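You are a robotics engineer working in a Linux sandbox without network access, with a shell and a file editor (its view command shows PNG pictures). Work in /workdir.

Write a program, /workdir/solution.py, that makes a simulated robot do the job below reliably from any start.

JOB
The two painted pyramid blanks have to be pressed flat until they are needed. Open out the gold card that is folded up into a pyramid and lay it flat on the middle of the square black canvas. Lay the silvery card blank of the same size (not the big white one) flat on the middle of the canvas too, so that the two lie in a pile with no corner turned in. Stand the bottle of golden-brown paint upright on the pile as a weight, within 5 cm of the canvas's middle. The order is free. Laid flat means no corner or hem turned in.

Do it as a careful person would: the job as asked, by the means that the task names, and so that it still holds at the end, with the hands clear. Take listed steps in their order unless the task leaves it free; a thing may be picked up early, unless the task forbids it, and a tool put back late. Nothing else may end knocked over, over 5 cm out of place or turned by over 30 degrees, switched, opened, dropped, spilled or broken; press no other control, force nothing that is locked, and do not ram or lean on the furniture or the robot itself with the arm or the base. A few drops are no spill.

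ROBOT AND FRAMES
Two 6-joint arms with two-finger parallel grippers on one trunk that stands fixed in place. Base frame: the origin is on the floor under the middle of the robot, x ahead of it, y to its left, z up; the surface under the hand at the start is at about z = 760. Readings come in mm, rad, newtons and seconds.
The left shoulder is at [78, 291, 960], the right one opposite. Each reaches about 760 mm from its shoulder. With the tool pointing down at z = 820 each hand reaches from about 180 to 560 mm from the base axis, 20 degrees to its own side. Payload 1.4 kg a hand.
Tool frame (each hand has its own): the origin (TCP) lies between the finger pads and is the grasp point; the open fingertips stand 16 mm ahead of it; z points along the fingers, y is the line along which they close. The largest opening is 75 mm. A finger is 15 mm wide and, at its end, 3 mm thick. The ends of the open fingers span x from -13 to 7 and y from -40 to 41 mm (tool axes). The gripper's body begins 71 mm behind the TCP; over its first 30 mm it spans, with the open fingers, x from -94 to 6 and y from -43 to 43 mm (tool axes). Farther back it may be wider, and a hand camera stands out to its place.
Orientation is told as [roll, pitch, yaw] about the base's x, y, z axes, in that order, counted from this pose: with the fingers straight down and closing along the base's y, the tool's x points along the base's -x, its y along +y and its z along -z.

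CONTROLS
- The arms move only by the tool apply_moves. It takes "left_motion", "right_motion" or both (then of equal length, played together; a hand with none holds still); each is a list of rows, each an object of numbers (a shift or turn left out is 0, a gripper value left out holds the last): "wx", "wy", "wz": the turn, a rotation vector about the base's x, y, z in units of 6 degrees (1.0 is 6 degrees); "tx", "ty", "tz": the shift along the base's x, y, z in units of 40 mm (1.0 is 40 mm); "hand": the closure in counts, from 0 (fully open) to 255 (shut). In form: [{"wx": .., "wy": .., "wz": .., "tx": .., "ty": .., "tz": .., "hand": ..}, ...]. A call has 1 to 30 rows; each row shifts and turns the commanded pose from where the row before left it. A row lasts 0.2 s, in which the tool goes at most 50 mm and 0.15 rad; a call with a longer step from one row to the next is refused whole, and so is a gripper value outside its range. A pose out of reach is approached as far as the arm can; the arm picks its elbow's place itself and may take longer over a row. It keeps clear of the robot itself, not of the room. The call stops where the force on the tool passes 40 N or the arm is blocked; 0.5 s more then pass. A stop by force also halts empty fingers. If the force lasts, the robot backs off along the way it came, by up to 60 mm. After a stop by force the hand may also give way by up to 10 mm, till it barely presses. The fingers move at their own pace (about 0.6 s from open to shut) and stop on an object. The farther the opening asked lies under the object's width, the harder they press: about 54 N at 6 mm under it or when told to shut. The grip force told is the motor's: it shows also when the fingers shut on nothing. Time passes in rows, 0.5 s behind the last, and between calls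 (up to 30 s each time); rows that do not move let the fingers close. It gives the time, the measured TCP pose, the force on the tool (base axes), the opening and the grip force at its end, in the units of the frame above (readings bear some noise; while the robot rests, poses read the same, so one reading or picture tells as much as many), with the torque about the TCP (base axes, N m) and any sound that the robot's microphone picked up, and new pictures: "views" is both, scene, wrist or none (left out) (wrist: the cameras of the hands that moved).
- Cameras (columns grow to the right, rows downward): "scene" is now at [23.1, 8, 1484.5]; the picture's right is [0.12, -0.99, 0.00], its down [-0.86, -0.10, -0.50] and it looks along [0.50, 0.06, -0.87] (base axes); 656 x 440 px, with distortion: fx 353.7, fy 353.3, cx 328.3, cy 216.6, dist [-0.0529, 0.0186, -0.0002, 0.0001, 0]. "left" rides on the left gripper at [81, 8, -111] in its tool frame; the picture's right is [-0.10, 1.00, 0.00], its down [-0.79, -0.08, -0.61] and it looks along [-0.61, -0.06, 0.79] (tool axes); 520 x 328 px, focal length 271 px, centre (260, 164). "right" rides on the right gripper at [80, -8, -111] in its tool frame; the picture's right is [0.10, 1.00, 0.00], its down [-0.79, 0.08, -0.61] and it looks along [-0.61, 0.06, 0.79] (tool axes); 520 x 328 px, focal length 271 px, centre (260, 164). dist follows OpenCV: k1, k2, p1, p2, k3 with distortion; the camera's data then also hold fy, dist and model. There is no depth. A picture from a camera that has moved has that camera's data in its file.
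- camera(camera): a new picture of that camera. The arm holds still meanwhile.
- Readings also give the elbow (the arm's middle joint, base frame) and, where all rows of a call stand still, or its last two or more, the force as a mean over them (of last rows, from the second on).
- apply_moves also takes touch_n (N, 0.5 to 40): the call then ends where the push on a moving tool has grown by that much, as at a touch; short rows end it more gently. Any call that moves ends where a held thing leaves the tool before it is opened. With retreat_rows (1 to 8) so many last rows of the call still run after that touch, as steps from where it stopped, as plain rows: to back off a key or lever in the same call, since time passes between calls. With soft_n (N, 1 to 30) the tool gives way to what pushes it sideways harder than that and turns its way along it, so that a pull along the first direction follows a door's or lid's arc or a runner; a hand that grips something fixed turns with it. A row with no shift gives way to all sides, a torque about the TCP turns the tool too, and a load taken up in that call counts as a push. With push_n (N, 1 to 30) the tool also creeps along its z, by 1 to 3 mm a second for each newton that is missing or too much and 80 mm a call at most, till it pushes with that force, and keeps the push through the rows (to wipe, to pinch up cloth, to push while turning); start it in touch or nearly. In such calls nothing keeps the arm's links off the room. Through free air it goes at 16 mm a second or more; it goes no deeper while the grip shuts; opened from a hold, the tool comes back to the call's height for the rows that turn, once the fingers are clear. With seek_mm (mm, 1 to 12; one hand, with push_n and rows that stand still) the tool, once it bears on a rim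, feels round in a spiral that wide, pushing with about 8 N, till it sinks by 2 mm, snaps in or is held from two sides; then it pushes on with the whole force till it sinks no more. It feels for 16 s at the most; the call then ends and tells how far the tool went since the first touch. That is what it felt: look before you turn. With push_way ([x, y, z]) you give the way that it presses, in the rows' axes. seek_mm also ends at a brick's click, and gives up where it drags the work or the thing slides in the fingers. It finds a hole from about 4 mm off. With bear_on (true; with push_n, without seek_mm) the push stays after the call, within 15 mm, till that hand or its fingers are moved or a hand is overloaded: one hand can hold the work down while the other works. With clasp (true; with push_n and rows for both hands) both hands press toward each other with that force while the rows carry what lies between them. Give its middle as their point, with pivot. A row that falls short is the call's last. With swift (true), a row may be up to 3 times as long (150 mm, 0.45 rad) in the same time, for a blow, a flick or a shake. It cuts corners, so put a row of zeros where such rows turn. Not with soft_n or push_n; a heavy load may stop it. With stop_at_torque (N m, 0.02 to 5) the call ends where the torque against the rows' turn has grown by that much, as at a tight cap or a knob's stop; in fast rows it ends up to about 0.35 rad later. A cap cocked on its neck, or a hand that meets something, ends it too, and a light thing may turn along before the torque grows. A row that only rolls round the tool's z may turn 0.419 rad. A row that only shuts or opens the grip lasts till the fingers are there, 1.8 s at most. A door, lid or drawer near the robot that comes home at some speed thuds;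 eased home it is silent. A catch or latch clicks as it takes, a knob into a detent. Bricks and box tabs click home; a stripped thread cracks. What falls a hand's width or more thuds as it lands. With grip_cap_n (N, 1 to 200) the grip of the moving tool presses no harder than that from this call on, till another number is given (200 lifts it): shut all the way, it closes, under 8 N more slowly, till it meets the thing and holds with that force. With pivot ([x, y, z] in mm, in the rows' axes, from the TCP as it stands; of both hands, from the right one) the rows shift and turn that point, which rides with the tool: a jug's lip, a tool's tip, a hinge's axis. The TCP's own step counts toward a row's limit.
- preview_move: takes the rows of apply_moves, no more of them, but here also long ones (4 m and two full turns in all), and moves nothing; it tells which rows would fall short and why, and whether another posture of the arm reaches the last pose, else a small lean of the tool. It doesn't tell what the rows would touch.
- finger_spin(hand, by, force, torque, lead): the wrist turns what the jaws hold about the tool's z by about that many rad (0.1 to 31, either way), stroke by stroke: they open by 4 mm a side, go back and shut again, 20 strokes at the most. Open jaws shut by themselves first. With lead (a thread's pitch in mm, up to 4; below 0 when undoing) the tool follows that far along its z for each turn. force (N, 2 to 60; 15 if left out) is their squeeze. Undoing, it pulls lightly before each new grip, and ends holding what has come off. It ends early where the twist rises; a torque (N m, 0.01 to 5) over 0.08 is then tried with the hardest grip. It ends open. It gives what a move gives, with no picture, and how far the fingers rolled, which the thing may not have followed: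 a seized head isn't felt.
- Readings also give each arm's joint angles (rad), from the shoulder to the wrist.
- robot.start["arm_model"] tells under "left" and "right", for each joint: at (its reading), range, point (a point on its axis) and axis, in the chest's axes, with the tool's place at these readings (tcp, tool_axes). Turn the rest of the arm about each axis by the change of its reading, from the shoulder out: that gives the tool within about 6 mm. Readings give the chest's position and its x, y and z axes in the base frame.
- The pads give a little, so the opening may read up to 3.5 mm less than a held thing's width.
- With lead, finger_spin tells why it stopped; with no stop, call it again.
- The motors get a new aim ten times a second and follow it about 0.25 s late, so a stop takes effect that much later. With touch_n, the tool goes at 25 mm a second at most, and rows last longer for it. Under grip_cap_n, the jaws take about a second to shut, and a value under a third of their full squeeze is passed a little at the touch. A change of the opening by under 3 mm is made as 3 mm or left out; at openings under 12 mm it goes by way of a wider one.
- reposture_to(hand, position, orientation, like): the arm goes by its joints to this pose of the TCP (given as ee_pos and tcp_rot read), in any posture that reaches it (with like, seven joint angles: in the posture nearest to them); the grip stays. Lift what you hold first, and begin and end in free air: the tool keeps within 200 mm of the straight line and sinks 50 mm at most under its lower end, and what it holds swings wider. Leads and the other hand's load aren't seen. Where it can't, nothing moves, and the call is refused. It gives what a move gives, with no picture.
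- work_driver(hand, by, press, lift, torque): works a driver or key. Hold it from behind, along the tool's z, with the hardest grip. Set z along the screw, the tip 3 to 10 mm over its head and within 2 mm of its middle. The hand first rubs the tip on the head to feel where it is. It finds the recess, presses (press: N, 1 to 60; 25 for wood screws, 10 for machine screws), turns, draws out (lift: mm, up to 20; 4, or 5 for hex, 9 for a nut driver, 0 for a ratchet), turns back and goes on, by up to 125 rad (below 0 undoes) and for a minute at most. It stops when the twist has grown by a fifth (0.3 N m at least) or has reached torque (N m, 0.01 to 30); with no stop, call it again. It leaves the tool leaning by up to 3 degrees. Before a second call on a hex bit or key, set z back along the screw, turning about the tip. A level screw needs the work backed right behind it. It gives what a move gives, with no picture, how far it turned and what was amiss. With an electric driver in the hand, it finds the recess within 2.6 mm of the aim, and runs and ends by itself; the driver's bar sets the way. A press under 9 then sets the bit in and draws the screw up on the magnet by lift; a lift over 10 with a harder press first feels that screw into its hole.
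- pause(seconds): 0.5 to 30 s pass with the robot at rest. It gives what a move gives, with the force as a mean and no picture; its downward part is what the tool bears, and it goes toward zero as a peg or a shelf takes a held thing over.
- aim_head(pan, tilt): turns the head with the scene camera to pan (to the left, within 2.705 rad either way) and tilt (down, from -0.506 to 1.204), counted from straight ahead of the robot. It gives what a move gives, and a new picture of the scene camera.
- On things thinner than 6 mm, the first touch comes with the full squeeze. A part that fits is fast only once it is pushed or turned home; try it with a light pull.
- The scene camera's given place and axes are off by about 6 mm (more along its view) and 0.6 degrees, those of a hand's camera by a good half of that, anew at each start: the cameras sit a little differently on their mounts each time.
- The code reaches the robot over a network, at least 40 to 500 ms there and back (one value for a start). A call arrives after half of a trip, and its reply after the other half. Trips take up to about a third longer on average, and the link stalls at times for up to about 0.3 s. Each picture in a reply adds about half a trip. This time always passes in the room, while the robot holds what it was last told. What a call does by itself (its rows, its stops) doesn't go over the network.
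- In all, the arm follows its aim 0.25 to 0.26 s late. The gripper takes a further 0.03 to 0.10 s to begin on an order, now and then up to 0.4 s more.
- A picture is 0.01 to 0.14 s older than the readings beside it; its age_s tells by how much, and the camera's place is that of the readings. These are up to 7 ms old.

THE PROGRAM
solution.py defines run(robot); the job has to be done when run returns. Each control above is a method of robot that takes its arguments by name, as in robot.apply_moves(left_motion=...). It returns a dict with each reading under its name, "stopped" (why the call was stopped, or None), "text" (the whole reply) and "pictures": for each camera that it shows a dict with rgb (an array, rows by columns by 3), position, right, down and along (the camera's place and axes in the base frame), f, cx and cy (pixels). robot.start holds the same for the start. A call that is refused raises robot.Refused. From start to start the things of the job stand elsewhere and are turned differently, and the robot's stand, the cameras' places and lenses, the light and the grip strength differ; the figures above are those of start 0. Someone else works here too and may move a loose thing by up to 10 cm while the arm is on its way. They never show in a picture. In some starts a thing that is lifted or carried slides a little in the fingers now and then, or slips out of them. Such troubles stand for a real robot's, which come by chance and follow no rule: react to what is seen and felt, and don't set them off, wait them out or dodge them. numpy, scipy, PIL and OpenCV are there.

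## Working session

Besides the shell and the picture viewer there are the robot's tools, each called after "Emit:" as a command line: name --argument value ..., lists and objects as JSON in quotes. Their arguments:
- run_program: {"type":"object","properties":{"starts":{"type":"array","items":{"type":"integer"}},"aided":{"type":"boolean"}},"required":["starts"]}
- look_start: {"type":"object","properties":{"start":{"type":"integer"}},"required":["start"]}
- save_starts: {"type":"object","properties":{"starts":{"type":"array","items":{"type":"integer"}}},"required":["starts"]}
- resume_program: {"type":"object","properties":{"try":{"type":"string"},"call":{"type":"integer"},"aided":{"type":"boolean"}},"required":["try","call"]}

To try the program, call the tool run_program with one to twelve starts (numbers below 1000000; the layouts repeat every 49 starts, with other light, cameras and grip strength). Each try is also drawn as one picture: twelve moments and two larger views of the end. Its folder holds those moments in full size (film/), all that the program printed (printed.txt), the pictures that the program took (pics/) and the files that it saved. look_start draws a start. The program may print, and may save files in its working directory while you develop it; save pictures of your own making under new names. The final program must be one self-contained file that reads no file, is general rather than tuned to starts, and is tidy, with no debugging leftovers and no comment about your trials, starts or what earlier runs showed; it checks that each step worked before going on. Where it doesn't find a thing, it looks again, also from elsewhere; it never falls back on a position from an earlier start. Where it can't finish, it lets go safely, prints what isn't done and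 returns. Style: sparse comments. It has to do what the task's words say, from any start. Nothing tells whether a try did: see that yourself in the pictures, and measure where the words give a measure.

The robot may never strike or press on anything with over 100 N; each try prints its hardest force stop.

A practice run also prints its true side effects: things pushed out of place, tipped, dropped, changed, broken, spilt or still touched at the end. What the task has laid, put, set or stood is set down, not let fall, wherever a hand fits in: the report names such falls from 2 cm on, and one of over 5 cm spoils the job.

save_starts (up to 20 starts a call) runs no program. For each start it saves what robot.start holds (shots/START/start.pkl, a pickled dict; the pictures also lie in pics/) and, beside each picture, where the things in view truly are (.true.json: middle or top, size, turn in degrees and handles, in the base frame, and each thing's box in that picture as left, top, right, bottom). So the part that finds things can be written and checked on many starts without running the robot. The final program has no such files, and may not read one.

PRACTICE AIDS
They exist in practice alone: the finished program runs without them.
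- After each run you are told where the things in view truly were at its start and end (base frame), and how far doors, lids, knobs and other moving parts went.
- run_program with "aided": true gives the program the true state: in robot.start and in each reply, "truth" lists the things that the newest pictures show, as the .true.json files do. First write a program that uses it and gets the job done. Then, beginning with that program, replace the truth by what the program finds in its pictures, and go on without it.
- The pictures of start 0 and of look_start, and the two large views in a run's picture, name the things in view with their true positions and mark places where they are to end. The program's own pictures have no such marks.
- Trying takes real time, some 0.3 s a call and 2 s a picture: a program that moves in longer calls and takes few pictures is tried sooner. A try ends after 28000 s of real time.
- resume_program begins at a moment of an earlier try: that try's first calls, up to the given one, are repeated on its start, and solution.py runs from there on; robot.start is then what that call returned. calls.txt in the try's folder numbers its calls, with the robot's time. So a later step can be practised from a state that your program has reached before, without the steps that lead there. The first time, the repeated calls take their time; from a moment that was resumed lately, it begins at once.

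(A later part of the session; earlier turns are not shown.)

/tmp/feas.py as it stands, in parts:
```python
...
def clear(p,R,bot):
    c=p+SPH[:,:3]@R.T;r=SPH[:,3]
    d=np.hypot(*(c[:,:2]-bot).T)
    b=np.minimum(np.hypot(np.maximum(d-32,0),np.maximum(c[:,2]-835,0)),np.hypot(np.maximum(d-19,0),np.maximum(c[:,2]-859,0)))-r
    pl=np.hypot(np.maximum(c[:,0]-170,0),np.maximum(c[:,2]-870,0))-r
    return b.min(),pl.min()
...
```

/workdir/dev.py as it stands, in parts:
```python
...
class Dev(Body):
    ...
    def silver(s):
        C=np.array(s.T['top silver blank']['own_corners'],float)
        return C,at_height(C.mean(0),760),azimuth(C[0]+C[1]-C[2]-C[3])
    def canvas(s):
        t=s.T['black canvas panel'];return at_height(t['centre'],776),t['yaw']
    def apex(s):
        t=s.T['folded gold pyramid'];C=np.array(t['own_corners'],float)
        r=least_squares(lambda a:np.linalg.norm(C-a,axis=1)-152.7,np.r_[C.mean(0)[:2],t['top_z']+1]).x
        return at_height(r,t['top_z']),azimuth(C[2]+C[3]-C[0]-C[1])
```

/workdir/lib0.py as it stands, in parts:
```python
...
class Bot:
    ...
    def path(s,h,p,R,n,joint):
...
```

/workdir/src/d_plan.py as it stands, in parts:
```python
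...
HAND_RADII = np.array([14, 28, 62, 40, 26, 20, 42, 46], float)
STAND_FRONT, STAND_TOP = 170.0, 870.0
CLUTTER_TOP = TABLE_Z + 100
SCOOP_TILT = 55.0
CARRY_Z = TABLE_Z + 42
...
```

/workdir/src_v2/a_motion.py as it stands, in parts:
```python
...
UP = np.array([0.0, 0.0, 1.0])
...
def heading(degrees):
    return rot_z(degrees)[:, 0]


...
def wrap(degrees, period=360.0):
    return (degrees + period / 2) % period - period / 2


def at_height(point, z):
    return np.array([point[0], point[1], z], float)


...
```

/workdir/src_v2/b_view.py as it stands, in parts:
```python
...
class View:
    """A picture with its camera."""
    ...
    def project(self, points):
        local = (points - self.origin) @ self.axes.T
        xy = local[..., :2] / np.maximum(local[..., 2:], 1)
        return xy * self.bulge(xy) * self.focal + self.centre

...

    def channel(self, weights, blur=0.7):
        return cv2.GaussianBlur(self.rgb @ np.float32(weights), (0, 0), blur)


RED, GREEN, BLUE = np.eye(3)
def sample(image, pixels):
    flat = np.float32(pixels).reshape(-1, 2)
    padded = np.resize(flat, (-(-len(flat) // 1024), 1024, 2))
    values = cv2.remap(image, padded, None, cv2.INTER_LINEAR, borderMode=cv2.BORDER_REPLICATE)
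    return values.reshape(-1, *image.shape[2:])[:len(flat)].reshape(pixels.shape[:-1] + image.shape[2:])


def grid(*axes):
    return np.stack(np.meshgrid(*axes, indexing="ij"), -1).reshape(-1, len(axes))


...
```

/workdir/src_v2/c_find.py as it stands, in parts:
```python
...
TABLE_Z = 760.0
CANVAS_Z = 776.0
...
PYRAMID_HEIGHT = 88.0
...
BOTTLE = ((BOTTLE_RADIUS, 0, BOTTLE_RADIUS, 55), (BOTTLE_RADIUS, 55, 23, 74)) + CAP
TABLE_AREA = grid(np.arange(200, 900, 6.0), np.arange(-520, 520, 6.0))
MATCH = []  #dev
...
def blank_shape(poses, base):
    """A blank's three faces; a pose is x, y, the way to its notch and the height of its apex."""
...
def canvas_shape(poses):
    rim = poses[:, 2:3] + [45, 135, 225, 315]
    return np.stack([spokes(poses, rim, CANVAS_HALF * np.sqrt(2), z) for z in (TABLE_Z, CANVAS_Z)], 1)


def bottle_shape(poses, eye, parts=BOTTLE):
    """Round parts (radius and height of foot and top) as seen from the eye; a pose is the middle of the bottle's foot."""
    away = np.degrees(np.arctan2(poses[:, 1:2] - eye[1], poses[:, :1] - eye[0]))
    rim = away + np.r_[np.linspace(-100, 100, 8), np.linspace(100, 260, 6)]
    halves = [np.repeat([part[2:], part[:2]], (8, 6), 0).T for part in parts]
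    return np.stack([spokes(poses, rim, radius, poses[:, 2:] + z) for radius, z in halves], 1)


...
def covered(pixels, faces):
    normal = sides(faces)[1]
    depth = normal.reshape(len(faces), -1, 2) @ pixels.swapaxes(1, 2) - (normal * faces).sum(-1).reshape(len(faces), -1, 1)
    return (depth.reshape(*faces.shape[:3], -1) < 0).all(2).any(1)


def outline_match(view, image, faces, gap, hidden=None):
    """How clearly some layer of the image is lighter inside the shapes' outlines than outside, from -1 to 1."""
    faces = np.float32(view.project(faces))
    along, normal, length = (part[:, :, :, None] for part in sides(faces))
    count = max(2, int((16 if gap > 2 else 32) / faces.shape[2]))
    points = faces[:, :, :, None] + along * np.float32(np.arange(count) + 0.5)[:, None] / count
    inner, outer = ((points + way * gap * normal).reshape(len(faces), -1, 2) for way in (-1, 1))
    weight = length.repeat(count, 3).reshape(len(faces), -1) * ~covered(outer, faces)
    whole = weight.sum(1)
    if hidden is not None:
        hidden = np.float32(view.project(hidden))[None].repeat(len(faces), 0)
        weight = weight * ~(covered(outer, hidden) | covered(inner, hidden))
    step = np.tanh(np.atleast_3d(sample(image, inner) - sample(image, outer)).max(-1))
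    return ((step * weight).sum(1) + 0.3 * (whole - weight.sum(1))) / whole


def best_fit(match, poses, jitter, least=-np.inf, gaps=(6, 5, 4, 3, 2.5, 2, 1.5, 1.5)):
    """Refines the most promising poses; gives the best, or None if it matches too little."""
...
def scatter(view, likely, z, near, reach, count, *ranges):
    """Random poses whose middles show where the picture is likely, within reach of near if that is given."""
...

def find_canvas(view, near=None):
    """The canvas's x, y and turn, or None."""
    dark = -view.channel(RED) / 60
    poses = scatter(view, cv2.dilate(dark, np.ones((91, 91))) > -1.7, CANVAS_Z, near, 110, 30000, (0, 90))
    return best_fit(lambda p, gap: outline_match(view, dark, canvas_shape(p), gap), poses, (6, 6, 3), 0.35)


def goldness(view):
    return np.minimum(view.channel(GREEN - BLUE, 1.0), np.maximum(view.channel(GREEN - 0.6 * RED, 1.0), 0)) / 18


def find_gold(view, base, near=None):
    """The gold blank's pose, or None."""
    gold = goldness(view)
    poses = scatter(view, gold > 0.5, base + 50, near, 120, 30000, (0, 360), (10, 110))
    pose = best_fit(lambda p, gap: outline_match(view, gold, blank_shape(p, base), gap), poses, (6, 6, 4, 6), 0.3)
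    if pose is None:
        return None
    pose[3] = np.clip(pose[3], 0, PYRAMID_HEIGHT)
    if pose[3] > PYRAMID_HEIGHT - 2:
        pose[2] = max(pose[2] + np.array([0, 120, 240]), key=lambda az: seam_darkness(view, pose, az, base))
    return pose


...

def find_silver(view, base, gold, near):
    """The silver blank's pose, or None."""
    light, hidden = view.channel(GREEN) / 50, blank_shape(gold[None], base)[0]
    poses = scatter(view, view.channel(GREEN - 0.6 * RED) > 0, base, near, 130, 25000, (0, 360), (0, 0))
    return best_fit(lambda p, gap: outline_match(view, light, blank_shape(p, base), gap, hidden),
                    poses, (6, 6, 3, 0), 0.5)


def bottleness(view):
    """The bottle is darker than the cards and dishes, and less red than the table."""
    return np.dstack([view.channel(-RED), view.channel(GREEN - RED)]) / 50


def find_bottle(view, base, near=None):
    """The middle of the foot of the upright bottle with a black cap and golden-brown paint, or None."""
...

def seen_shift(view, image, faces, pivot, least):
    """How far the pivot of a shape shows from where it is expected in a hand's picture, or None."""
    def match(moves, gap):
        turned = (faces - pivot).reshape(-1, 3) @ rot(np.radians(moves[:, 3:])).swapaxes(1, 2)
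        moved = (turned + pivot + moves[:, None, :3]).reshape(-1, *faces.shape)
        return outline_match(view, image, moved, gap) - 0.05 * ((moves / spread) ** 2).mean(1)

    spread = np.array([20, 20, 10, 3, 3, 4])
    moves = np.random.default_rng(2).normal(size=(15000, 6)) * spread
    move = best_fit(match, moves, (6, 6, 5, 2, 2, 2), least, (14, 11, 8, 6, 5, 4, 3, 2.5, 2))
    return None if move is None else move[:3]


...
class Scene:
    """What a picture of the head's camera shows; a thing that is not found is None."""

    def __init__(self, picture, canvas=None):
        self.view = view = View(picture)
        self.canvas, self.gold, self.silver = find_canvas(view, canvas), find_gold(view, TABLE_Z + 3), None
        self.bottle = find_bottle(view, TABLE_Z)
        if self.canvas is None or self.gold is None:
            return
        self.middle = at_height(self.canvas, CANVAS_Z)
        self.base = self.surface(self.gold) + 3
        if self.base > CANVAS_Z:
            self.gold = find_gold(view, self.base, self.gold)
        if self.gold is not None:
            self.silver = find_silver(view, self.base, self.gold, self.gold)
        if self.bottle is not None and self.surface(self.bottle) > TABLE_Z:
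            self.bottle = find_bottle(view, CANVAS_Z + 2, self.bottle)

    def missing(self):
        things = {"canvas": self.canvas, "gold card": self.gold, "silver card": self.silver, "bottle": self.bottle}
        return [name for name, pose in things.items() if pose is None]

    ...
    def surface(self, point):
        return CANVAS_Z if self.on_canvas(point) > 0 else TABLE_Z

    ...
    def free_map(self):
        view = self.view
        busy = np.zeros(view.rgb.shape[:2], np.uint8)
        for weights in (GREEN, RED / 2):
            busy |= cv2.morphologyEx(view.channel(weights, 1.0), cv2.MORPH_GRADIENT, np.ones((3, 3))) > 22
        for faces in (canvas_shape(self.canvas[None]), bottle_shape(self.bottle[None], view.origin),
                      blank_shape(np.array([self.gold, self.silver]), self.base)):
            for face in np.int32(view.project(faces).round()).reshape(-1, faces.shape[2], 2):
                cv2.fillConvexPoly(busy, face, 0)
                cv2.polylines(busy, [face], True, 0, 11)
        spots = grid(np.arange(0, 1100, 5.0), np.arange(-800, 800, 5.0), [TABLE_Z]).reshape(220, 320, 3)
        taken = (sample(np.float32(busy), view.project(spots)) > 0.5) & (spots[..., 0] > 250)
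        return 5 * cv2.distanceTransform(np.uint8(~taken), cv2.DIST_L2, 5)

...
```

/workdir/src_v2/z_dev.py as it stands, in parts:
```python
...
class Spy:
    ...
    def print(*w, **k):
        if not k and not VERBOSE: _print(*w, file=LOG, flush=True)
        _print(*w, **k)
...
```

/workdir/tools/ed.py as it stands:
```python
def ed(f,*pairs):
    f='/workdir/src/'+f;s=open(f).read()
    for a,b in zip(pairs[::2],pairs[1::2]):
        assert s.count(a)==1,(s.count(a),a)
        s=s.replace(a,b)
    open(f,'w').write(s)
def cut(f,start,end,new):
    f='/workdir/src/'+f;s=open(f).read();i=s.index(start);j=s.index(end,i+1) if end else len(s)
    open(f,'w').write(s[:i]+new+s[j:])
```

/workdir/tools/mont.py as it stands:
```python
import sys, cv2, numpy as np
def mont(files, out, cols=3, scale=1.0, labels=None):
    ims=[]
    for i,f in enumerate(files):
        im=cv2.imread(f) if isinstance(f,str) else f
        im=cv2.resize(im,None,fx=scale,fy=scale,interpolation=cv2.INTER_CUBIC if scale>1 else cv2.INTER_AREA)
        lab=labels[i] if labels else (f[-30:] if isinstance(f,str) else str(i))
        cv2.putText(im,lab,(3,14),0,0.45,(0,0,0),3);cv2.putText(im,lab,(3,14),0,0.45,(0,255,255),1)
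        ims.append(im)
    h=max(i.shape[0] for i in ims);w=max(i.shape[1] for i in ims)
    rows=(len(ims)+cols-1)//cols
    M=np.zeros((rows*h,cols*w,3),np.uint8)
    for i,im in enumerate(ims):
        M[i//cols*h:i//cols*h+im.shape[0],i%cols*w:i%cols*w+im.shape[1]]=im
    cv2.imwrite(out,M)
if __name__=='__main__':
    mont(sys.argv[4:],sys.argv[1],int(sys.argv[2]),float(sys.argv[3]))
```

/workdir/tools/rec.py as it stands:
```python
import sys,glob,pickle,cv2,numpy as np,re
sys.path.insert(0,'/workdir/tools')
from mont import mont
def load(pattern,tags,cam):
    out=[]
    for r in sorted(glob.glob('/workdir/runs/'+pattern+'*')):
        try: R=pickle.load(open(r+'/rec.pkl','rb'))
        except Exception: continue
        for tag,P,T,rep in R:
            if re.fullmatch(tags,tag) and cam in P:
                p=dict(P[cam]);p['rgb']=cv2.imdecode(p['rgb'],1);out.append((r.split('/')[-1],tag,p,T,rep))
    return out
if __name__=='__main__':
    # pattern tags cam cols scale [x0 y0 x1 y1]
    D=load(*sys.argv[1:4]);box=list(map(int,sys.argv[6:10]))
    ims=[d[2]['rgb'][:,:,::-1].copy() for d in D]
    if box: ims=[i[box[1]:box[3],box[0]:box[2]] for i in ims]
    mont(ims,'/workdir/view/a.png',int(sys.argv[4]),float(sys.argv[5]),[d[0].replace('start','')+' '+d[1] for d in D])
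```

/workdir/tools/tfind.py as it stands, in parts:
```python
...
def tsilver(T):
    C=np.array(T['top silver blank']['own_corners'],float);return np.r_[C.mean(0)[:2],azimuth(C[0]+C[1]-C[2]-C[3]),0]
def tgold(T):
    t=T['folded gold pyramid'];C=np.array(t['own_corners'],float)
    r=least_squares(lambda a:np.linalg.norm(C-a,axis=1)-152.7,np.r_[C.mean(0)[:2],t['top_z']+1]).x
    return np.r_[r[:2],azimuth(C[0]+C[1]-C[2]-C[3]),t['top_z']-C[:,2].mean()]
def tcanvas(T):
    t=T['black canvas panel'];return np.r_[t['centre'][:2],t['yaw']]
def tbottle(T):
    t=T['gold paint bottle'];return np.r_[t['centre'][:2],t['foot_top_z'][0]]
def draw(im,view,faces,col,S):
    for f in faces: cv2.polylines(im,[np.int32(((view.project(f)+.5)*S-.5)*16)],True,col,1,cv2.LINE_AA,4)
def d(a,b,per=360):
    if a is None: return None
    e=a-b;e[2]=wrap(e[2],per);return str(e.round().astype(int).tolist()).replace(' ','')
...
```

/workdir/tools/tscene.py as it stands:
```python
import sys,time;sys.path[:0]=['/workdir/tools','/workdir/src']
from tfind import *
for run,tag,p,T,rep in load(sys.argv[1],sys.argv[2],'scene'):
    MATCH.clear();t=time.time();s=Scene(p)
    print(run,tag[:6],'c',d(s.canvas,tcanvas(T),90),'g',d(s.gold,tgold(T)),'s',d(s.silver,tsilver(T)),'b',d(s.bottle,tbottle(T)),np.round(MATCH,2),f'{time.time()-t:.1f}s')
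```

```bash
cd /workdir
python - <<'E'
import sys;sys.path.insert(0,'tools')
from ed import *
ed('b_view.py','''    def channel(self''','''    def mask(self, *shapes, margin=1):
        """1 where the convex faces of the shapes show, else 0."""
        mask = np.zeros(self.rgb.shape[:2], np.float32)
        for faces in shapes:
            for face in np.int32(self.project(faces).round()).reshape(-1, faces.shape[-2], 2):
                cv2.fillConvexPoly(mask, face, 1)
        return cv2.dilate(mask, np.ones((2 * margin + 1,) * 2))

    def channel(self''')
ed('c_find.py','''        hidden = np.float32(view.project(hidden))[None].repeat(len(faces), 0)
        weight = weight * ~(covered(outer, hidden) | covered(inner, hidden))
''','''        weight = weight * (1 - np.maximum(sample(hidden, outer), sample(hidden, inner)))
''','''TABLE_AREA =''','''STAND_FRONT, STAND_TOP = 170.0, 870.0
STAND = grid((0, STAND_FRONT), (-390, 390), [STAND_TOP])[[0, 1, 3, 2]]
TABLE_AREA =''',
'''    poses = scatter(view, cv2.dilate(dark, np.ones((91, 91))) > -1.7, CANVAS_Z, near, 110, 30000, (0, 90))
    return best_fit(lambda p, gap: outline_match(view, dark, canvas_shape(p), gap), poses, (6, 6, 3), 0.35)''',
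'''    cards = np.float32((view.channel(GREEN) > 110) & (view.channel(GREEN - 0.8 * RED) > 0))
    hidden = np.maximum(view.mask(STAND), cards)
    poses = scatter(view, cv2.dilate(dark, np.ones((91, 91))) > -1.7, CANVAS_Z, near, 110, 30000, (0, 90))
    return best_fit(lambda p, gap: outline_match(view, dark, canvas_shape(p), gap, hidden), poses, (6, 6, 3), 0.42)''',
'''    gold = goldness(view)
''','''    gold, hidden = goldness(view), view.mask(STAND)
''','''    pose = best_fit(lambda p, gap: outline_match(view, gold, blank_shape(p, base), gap), poses, (6, 6, 4, 6), 0.3)''',
'''    pose = best_fit(lambda p, gap: outline_match(view, gold, blank_shape(p, base), gap, hidden),
                    poses, (6, 6, 4, 6), 0.35)''',
'''def find_silver(view, base, gold, near):''','''def find_silver(view, base, gold):''',
'''view.channel(GREEN) / 50, blank_shape(gold[None], base)[0]
    poses = scatter(view, view.channel(GREEN - 0.6 * RED) > 0, base, near, 130, 25000, (0, 360), (0, 0))''',
'''view.channel(GREEN) / 50, view.mask(STAND, blank_shape(gold[None], base))
    poses = scatter(view, view.channel(GREEN - 0.6 * RED) > 0, base, gold, 170, 35000, (0, 360), (0, 0))''',
'''find_silver(view, self.base, self.gold, self.gold)''','''find_silver(view, self.base, self.gold)''')
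cut('c_find.py','''        for faces in (canvas_shape(self.canvas[None])''','''        spots = grid(np.arange(0, 1100''','''        busy = busy * (1 - view.mask(canvas_shape(self.canvas[None]), bottle_shape(self.bottle[None], view.origin),
                                     blank_shape(np.array([self.gold, self.silver]), self.base), margin=5))
''')
ed('c_find.py','sample(np.float32(busy), view','sample(busy, view')
ed('d_plan.py','STAND_FRONT, STAND_TOP = 170.0, 870.0\n','')
E
python tools/tscene.py '024' 'survey|draw_silver' | cut -c5-
```

```text
start60 survey c [3,0,0] g [6,8,-1,2] s [5,6,0,0] b [12,2,0] [0.73 0.75 0.84 0.75] 1.2s
start60 draw_s c [3,1,0] g [0,11,-124,6] s [6,1,2,0] b [10,2,0] [0.63 0.56 0.83 0.55 0.69] 1.5s
start60 survey c [4,1,0] g [2,6,115,3] s [1,1,0,0] b [12,2,0] [0.66 0.53 0.83 0.56 0.72] 1.5s
start60 survey c [3,1,0] g [5,1,0,-2] s [2,1,-1,0] b [11,2,0] [0.62 0.73 0.83 0.75 0.67] 1.4s
start60 survey c [4,0,0] g [5,2,0,-1] s [1,1,-1,0] b [9,2,0] [0.61 0.72 0.84 0.74 0.67] 1.3s
start60 survey c [5,1,0] g [5,4,0,5] s [1,2,0,0] b [5,1,2] [0.63 0.61 0.62 0.65 0.57 0.63] 1.9s
start66 survey c [-10,-11,0] g [-14,-6,-1,2] s [-14,-7,0,0] b [-9,-7,0] [0.88 0.72 0.77 0.74] 1.2s
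start66 survey c [-9,-10,0] g [-14,-6,-1,2] s [-13,-7,0,0] b [-8,-6,0] [0.88 0.72 0.81 0.74] 1.2s
start66 draw_s c [-10,-10,0] g [-10,-9,0,1] s [-8,-11,1,0] b [-4,-8,0] [0.71 0.65 0.64 0.62 0.72] 1.4s
start66 survey c [-10,-11,0] g [-10,-9,0,1] s [-10,-9,0,0] b [-8,-6,0] [0.77 0.65 0.8  0.63 0.79] 1.4s
start66 survey c [-10,-12,-1] g [-9,-9,-1,2] s [-15,-7,89,0] b [-8,-6,0] [0.72 0.77 0.8  0.77 0.59] 1.4s
start66 survey c [-11,-12,-1] g [-9,-8,0,11] s [-13,-8,-1,0] b [-11,-10,1] [0.69 0.7  0.89 0.72 0.61 0.9 ] 1.9s
start80 survey c [-4,-7,0] g [-9,-1,0,2] s [-5,-1,0,0] b [1,0,0] [0.56 0.71 0.74 0.77] 1.2s
start80 survey c [-4,-7,1] g [-9,-1,0,2] s [-4,-1,0,0] b [0,0,0] [0.56 0.71 0.79 0.76] 1.2s
start80 draw_s c [-3,-7,0] g [-21,-13,-1,7] s [-1,-6,1,0] b None [0.44 0.65 0.36 0.62 0.66] 1.3s
start80 survey c [-3,-7,0] g [-22,-14,0,5] s [-2,-7,-1,0] b [1,0,0] [0.49 0.67 0.79 0.62 0.71] 1.3s
start80 survey c [-3,-7,1] g [-15,-11,1,0] s [-1,-6,0,0] b [1,0,0] [0.46 0.61 0.78 0.54 0.72] 1.3s
start80 survey c None g [2,-3,1,-3] s None b [1,0,0] [0.4  0.74 0.78] 0.8s
start80 survey c None g [1,-4,1,-3] s None b [0,-1,0] [0.39 0.75 0.77] 0.9s
start80 survey c None g [1,-1,1,-4] s None b [1,0,0] [0.41 0.73 0.78] 0.8s
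start87 survey c [2,-2,0] g [6,3,-1,1] s [5,3,0,0] b [10,-3,0] [0.61 0.71 0.77 0.74] 1.1s
start87 draw_s c [2,-2,0] g [4,-1,0,1] s [3,-5,1,0] b [10,-2,0] [0.53 0.56 0.77 0.57 0.74] 1.3s
start87 survey c [0,-3,-1] g [5,0,-1,1] s [1,-3,0,0] b [10,-3,0] [0.57 0.56 0.77 0.56 0.72] 1.4s
start87 survey c [-5,-9,0] g [4,-1,0,-1] s [2,-4,0,0] b [10,-3,0] [0.54 0.72 0.77 0.74 0.63] 1.3s
start87 survey c [-5,-8,0] g [5,1,0,6] s [1,-4,0,0] b [4,-1,2] [0.53 0.56 0.74 0.68 0.56 0.75] 1.9s
start97 survey c [0,9,1] g [-2,10,-1,2] s [-1,10,0,0] b [3,11,0] [0.85 0.7  0.88 0.77] 1.2s
start97 draw_s c [1,9,1] g [-2,9,0,1] s [2,8,2,0] b [4,11,0] [0.74 0.63 0.89 0.63 0.73] 1.4s
start97 survey c [1,9,1] g [0,10,0,1] s [-1,10,0,0] b [4,11,0] [0.75 0.63 0.89 0.63 0.72] 1.4s
start97 survey c [1,8,0] g [0,10,0,1] s [-2,10,0,0] b [4,11,0] [0.72 0.74 0.88 0.75 0.6 ] 1.4s
start97 survey c [1,9,1] g [0,10,0,1] s [-2,9,0,0] b [4,11,0] [0.75 0.73 0.89 0.74 0.6 ] 1.4s
start97 survey c [2,8,1] g [1,10,0,4] s [-2,10,0,0] b [-1,9,1] [0.72 0.43 0.65 0.72 0.57 0.7 ] 1.9s
```

```bash
cd /workdir; cat > tools/tover.py <<'E'
import sys,time;sys.path[:0]=['/workdir/tools','/workdir/src']
from tfind import *
ims=[]
D=load(sys.argv[1],sys.argv[2],'scene')
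for i in (map(int,sys.argv[3].split(',')) if len(sys.argv)>3 else range(len(D))):
    run,tag,p,T,rep=D[i];s=Scene(p);v=s.view;S=3
    im=cv2.resize(p['rgb'][:,:,::-1],None,fx=S,fy=S,interpolation=cv2.INTER_CUBIC)
    c=s.canvas if s.canvas is not None else tcanvas(T)
    draw(im,v,canvas_shape(c[None])[0],(0,255,0) if s.canvas is not None else (0,255,255),S);draw(im,v,[STAND],(255,0,255),S)
    if s.silver is not None: draw(im,v,blank_shape(s.silver[None],s.base)[0],(255,100,0),S)
    u=v.project(at_height(c,776))*S;x,y=int(u[0]),min(int(u[1]),440*S-220)
    ims.append(im[y-260:y+220,x-260:x+260])
mont(ims,'/workdir/view/a.png',3,1,['']*len(ims))
E
python tools/tover.py 024 survey 1,9,15,16,20,21 && echo ok
```

```text
ok
```

View /workdir/view/a.png

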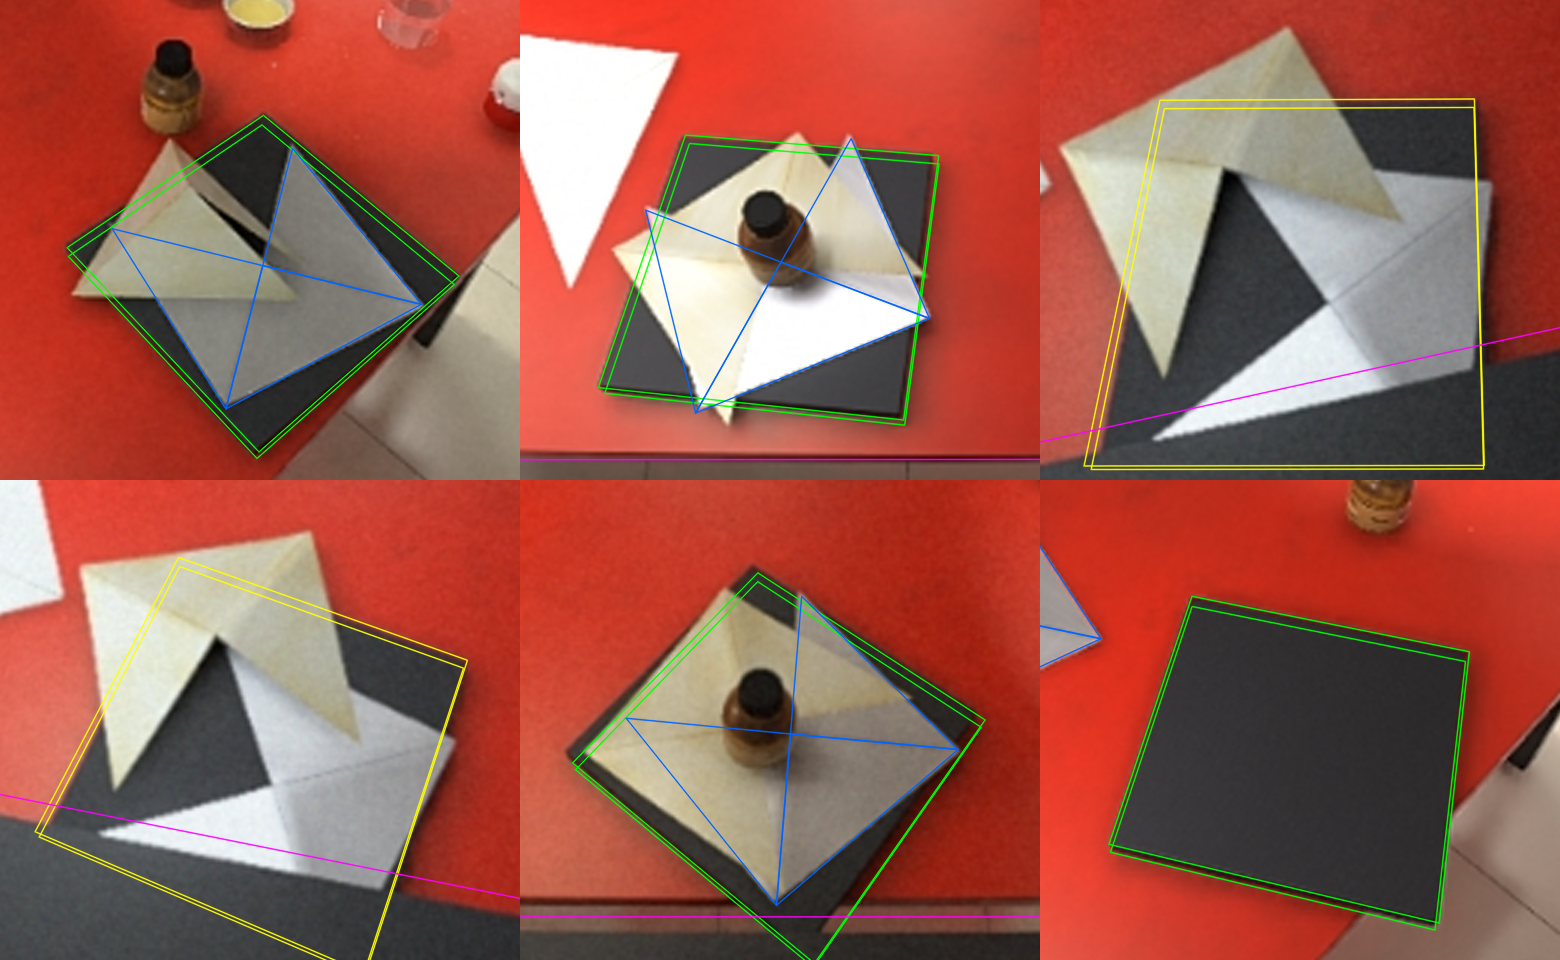

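```bash
cd /workdir; python - <<'E'
import sys;sys.path.insert(0,'tools')
from ed import *
cut('c_find.py','def find_canvas','def bottleness','''def find_canvas(view, last=None):
    """The canvas's x, y and turn, or None."""
    red, green = view.channel(RED), view.channel(GREEN)
    black = -np.clip(np.maximum((red - 80) / 30, (red - green - 15) / 20), 0, 2.5)
    hidden = np.maximum(view.mask(STAND), (green > 110) & (green > 0.8 * red))

    def match(poses, gap):
        moved = 0 if last is None else np.linalg.norm(poses[:, :2] - last[:2], axis=1)
        return outline_match(view, black, canvas_shape(poses), gap, hidden) - np.minimum(moved / 1500, 0.05)

    poses = scatter(view, cv2.dilate(black, np.ones((91, 91))) > -0.5, CANVAS_Z, None, 0, 30000, (0, 90))
    return best_fit(match, poses if last is None else np.r_[poses, [last]], (6, 6, 3), 0.42)


def find_gold(view, base, near=None):
    """The gold blank's pose, or None."""
    gold = np.minimum(view.channel(GREEN - BLUE, 1.0), np.maximum(view.channel(GREEN - 0.6 * RED, 1.0), 0)) / 18
    hidden = view.mask(STAND)
    poses = scatter(view, gold > 0.5, base + 50, near, 120, 30000, (0, 360), (10, 110))
    pose = best_fit(lambda p, gap: outline_match(view, gold, blank_shape(p, base), gap, hidden),
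                    poses, (6, 6, 4, 6), 0.35)
    return pose if pose is None else np.r_[pose[:3], np.clip(pose[3], 0, PYRAMID_HEIGHT)]


def seam_darkness(view, pose, az, base):
    """How much darker than both its sides the pyramid's ridge towards az is."""
    shares = np.linspace(0.2, 0.8, 12)[:, None, None]
    ridge = at_height(pose, base + pose[3]) + shares * (125 * heading(az) - pose[3] * UP)
    light = sample(view.channel(GREEN), view.project(ridge + np.linspace(-14, 14, 15)[:, None] * heading(az + 90)))
    return np.median(np.minimum(light[:, :4].max(1), light[:, -4:].max(1)) - light[:, 4:-4].min(1))


def find_silver(view, base, gold, last=None):
    """The silver blank's pose, or None; where its notch is covered, it is taken to point as it last did."""
    light, hidden = view.channel(GREEN) / 50, view.mask(STAND, blank_shape(gold[None], base))

    def match(poses, gap):
        turned = 0 if last is None else abs(wrap(poses[:, 2] - last[2]))
        return outline_match(view, light, blank_shape(poses, base), gap, hidden) - np.clip(turned - 30, 0, 40) / 700

    poses = scatter(view, view.channel(GREEN - 0.6 * RED) > 0, base, gold, 170, 35000, (0, 360), (0, 0))
    return best_fit(match, poses, (6, 6, 3, 0), 0.48)


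''')
cut('c_find.py','    def __init__(self, picture, canvas=None):','    def missing(self):','''    def __init__(self, picture, last=None):
        self.view = view = View(picture)
        self.canvas, self.gold = find_canvas(view, last and last.canvas), find_gold(view, TABLE_Z + 3)
        self.bottle, self.silver = find_bottle(view, TABLE_Z), None
        if self.canvas is None or self.gold is None:
            return
        self.middle = at_height(self.canvas, CANVAS_Z)
        self.base = self.surface(self.gold) + 3
        if self.base > CANVAS_Z:
            self.gold = find_gold(view, self.base, self.gold)
        if self.bottle is not None and self.surface(self.bottle) > TABLE_Z:
            self.bottle = find_bottle(view, CANVAS_Z + 2, self.bottle)
        if self.gold is not None:
            self.silver = find_silver(view, self.base, self.gold, last and last.silver)
        if self.silver is not None and self.gold[3] > PYRAMID_HEIGHT - 3:
            self.gold[2] = self.seam(last)

    def seam(self, last):
        """The way to the open ridge of the closed pyramid, whose outline does not tell it."""
        ridges = self.gold[2] + np.array([0, 120, 240])
        if last is None:
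            return max(ridges, key=lambda az: seam_darkness(self.view, self.gold, az, self.base))
        return min(ridges, key=lambda az: abs(wrap(az - self.silver[2] - last.gold[2] + last.silver[2])))

    def pile(self):
        return blank_shape(np.array([self.gold, self.silver]), self.base).reshape(6, 3, 3)

''')
ed('c_find.py','''bottle_shape(self.bottle[None], view.origin),
                                     blank_shape(np.array([self.gold, self.silver]), self.base), margin=5))''','''bottle_shape(self.bottle[None], view.origin),
                                     self.pile(), margin=5))''',
'''def seen_shift(view, image, faces, pivot, least):
    """How far the pivot of a shape shows from where it is expected in a hand's picture, or None."""
''','''def seen_shift(view, faces, pivot):
    """How far a point of the cards shows from where it is expected in a hand's picture, or None."""
    image = view.channel(GREEN) / 50

''','(6, 6, 5, 2, 2, 2), least,','(6, 6, 5, 2, 2, 2), 0.3,')
open('tools/tscene.py','w').write('''import sys,time;sys.path[:0]=['/workdir/tools','/workdir/src']
from tfind import *
last=prev=None
for run,tag,p,T,rep in load(sys.argv[1],sys.argv[2],'scene'):
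    if run!=prev: last=None
    prev=run
    if last and tag=='draw_silver':
        turn=tsilver(T)[2]-last.silver[2];last.silver[2]+=turn;last.gold[2]+=turn
    MATCH.clear();t=time.time();s=Scene(p,last)
    if not s.missing(): last=s
    e=[np.array(eval(d(a,b,per) or '[999,0,0]'),float) for a,b,per in ((s.canvas,tcanvas(T),90),(s.gold,tgold(T),360),(s.silver,tsilver(T),360),(s.bottle,tbottle(T),360))]
    bad=max(np.abs(x[:2]-e[0][:2]).max() for x in e)>float(sys.argv[3]) or max(abs(x[2]) for x in e)>5 or min(MATCH)<0.48
    if bad: print(run[-7:],tag[:6],'c',d(s.canvas,tcanvas(T),90),'g',d(s.gold,tgold(T)),'s',d(s.silver,tsilver(T)),'b',d(s.bottle,tbottle(T)),np.round(MATCH,2))
''')
open('tools/tpile.py','w').write('''import sys,time;sys.path[:0]=['/workdir/tools','/workdir/src']
from tfind import *
import glob,pickle
ims=[]
for r in sorted(glob.glob('/workdir/runs/'+sys.argv[1]+'*')):
  last=None
  for tag,P,T,rep in pickle.load(open(r+'/rec.pkl','rb')):
    for p in P.values(): p['rgb']=cv2.imdecode(p['rgb'],1)
    if tag=='survey': sp=P['scene']
    if tag in('press_gold','finger_on'):
        s=Scene(sp);p=P.get('left') or P['right'];v=View(p);MATCH.clear();t=time.time()
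        sh=seen_shift(v,s.pile(),at_height(s.gold,s.base));print(r[-7:],round(s.gold[3]),None if sh is None else sh.round(),round(MATCH[-1],2),round(time.time()-t,1))
        im=p['rgb'][:,:,::-1].copy()
        if sh is not None: draw(im,v,s.pile()+sh,(0,255,0),1)
        ims.append(im)
mont(ims,'/workdir/view/a.png',4,0.7,['']*len(ims))
''')
E
python tools/tscene.py '02[234]' 'survey|draw_silver' 10; python tools/tpile.py 024; grep -h "gold shift" runs/024*/log.txt
```

```text
_start0 draw_s c [3,3,1] g [4,5,0,0] s [6,-1,2,0] b None [0.72 0.49 0.4  0.55 0.73]
start97 survey c [1,8,1] g [21,-16,-98,31] s None b None [0.95 0.36 0.42 0.26]
start97 survey c [2,7,1] g [24,-18,-96,31] s None b None [0.94 0.36 0.42 0.25]
start97 survey c [0,8,1] g [24,-16,27,27] s None b None [0.94 0.37 0.42 0.24]
start97 survey c [1,7,1] g [-6,-92,-89,-37] s None b None [0.94 0.47 0.42 0.21]
start97 survey c [2,7,1] g [-5,-92,-89,-36] s None b None [0.94 0.47 0.39 0.22]
start97 survey c [0,9,1] g [-7,-93,-89,-40] s None b None [0.94 0.47 0.42 0.19]
start97 survey c [1,8,1] g [-6,-92,-90,-36] s None b None [0.95 0.47 0.42 0.21]
start97 survey c [3,7,1] g [27,-16,27,27] s None b None [0.94 0.38 0.39 0.21]
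start97 survey c [-1,9,1] g [-6,-93,-89,-40] s None b None [0.93 0.46 0.42 0.23]
start97 survey c [1,8,1] g [-5,-93,-89,-37] s None b None [0.95 0.47 0.42 0.23]
start97 survey c [2,7,1] g [27,-17,27,27] s None b None [0.94 0.38 0.42 0.25]
start97 survey c [0,9,1] g [-6,-93,-89,-38] s None b None [0.94 0.46 0.42 0.22]
start97 survey c [1,7,1] g [22,-18,-96,31] s None b None [0.94 0.36 0.42 0.27]
start97 survey c [2,7,1] g [23,-16,-98,31] s None b None [0.94 0.37 0.42 0.26]
start97 survey c [0,9,1] g [-7,-92,-89,-37] s None b None [0.94 0.47 0.42 0.22]
start97 survey c [1,7,1] g [22,-16,-98,31] s None b None [0.95 0.37 0.42 0.27]
start97 survey c [2,7,1] g [27,-15,26,27] s None b None [0.95 0.38 0.42 0.26]
start97 survey c [0,9,1] g [-6,-93,-89,-40] s None b None [0.94 0.46 0.42 0.22]
start97 survey c [1,7,1] g [27,-18,27,27] s None b None [0.94 0.39 0.41 0.24]
start97 survey c [3,7,1] g [27,-16,25,28] s None b None [0.94 0.39 0.41 0.25]
start97 survey c [0,9,1] g [-5,-93,-89,-41] s None b None [0.94 0.47 0.42 0.22]
start97 survey c [1,8,1] g [-5,-93,-89,-39] s None b None [0.95 0.47 0.42 0.23]
start97 survey c [2,7,1] g [24,-19,-96,31] s None b None [0.94 0.37 0.4  0.21]
start97 survey c [-1,8,1] g [-7,-93,-89,-38] s None b None [0.94 0.46 0.42 0.22]
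start97 survey c [1,8,1] g [25,-17,27,27] s None b None [0.95 0.39 0.41 0.26]
start97 survey c [3,7,1] g [-5,-92,-89,-36] s None b None [0.94 0.46 0.42 0.23]
start97 survey c [0,9,1] g [-6,-93,-89,-39] s None b None [0.94 0.46 0.42 0.22]
start60 draw_s c [4,0,0] g [0,11,-4,6] s [6,1,2,0] b [10,2,0] [0.82 0.56 0.83 0.55 0.69]
start80 draw_s c [-3,-6,0] g [-21,-13,-1,7] s [-1,-6,1,0] b None [0.53 0.65 0.36 0.62 0.66]
start80 survey c [-5,-5,1] g [-22,-14,0,5] s [-1,-7,-1,0] b [1,0,0] [0.55 0.67 0.79 0.62 0.71]
start80 survey c [-4,-6,1] g [-15,-11,1,0] s [-1,-6,0,0] b [1,0,0] [0.54 0.61 0.78 0.54 0.72]
start80 survey c [-4,-7,1] g [-5,-5,0,2] s [-2,-5,0,0] b [1,0,0] [0.48 0.74 0.78 0.72 0.58]
start80 survey c [-6,-6,2] g [-6,-4,1,2] s [-3,-4,0,0] b [1,0,0] [0.48 0.73 0.78 0.71 0.57]
start97 survey c [1,8,1] g [1,10,0,4] s [-2,10,0,0] b [-1,9,1] [0.81 0.43 0.65 0.72 0.7  0.57]
start60 86 [-9. -4. -1.] 0.39 0.3
start60 26 [-8. -1. -9.] 0.48 0.3
start60 25 [-15.  -1.  -9.] 0.34 0.3
start66 85 [  4.  10. -10.] 0.47 0.2
start66 31 None 0.21 0.3
start80 83 [14.  0.  5.] 0.57 0.3
start80 33 [14. -2. -3.] 0.39 0.3
start87 81 [  2. -11.  -5.] 0.49 0.2
start87 28 [ 3. -9. -6.] 0.38 0.2
start97 83 [  4. -20.   2.] 0.6 0.3
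start97 31 [  2. -19.   7.] 0.47 0.3
start97 31 [  3. -20.   2.] 0.54 0.3
gold shift [-11.  14.  -4.] 0.34
gold shift [-9. -2. -6.] 0.54
gold shift [-10.  -2.  -5.] 0.4
gold shift [  9.  11. -13.] 0.57
gold shift [  3.  14. -12.] 0.32
gold shift [17. -6.  2.] 0.63
gold shift [ 15.  -4. -14.] 0.64
gold shift [ -2. -10.  -3.] 0.6
gold shift [-1. -9. -0.] 0.35
gold shift [ -3. -19.   4.] 0.5
gold shift [  3. -23.   1.] 0.26
gold shift [  1. -20.   4.] 0.44
```

View /workdir/view/a.png

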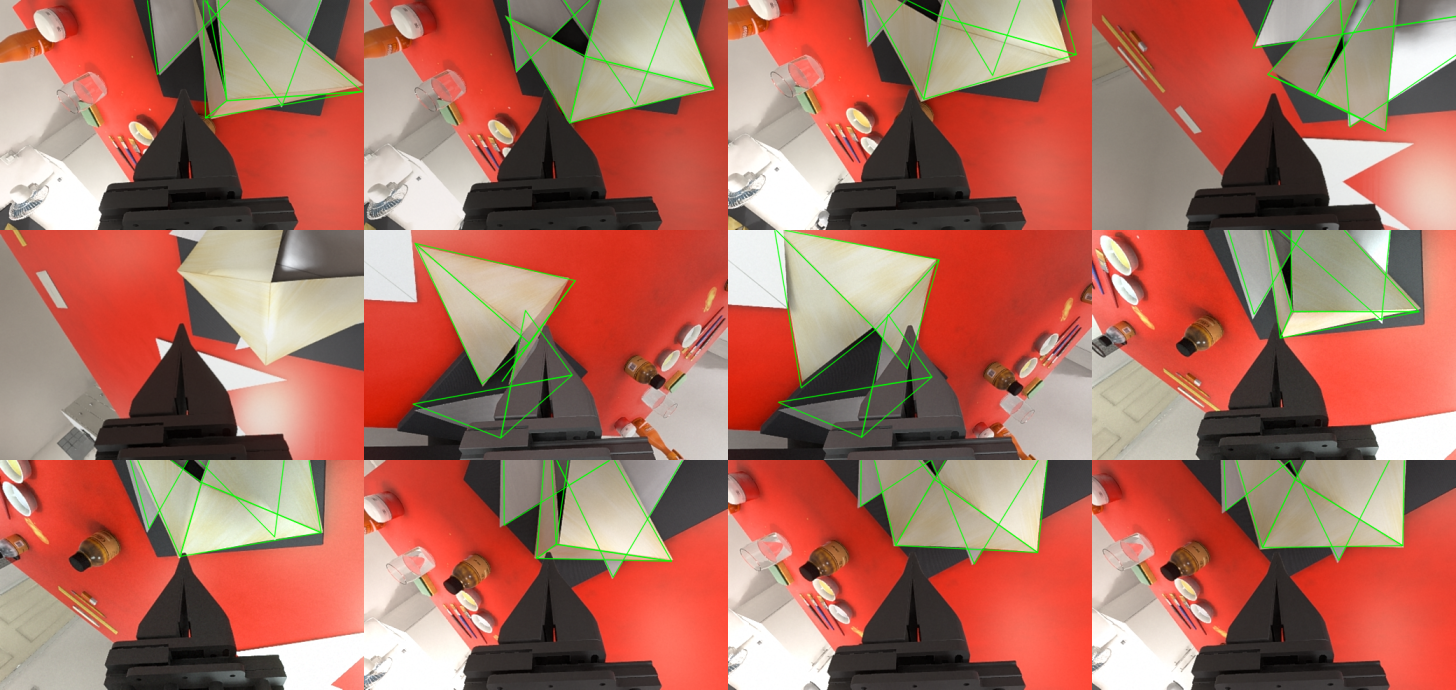

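```bash
cd /workdir; grep -E "TRUE|bottle|Trying|STOP" runs/024_start97/log.txt | cut -c1-170; python tools/rec.py '024' take_bottle right 5 0.6
```

```text
    TRUE can [ 447 -100] sil [163 331] az 30 top 7 open 1.0 gold [181 363] az -137 top 91 open 0.73 bot [ 289 -103] z 0.0 tilt 0
room [ 0. 10.  0.] az 57 bottle gap 172 [75. 68. 63. 58. 55. 56.] {'snag': 0.0, 'way': 20.6, 'askew': 3.5, 'brush': 0.1, 'stand': 0.0, 'bottle': 0.0, 'clutter': 2.5, 'str
    TRUE can [ 447 -100] sil [16 19] az 15 top 48 open 1.0 gold [37 57] az -136 top 99 open 0.82 bot [ 289 -103] z 0.0 tilt 0
    TRUE can [ 447 -100] sil [-2  2] az 15 top 20 open 1.0 gold [21 42] az -137 top 100 open 0.79 bot [ 289 -103] z 0.0 tilt 0
    TRUE can [ 447 -100] sil [-2 -1] az 14 top 21 open 1.0 gold [-3 22] az -138 top 49 open 1.0 bot [ 289 -103] z 0.0 tilt 0
Trying again: the bottle is not where it was
    TRUE can [ 447 -100] sil [-8  1] az 18 top 21 open 1.0 gold [-10  27] az -135 top 49 open 1.0 bot [ 289 -103] z 0.0 tilt 0
bottle tilt 62 shift [-4. -6.  7.] miss [-6. -6. 32.] 0.46
bottle tilt 62 shift [ -4. -11.   6.] miss [ 3. -4. 25.] 0.57
bottle tilt 62 shift [ -2. -11.   5.] miss [-1. -1.  2.] 0.5
bottle over 36.4 54.0 top 798.0
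    TRUE can [ 447 -100] sil [-4 -2] az 18 top 21 open 1.0 gold [-9 21] az -136 top 22 open 1.0 bot [-11  21] z 17.0 tilt 0
```

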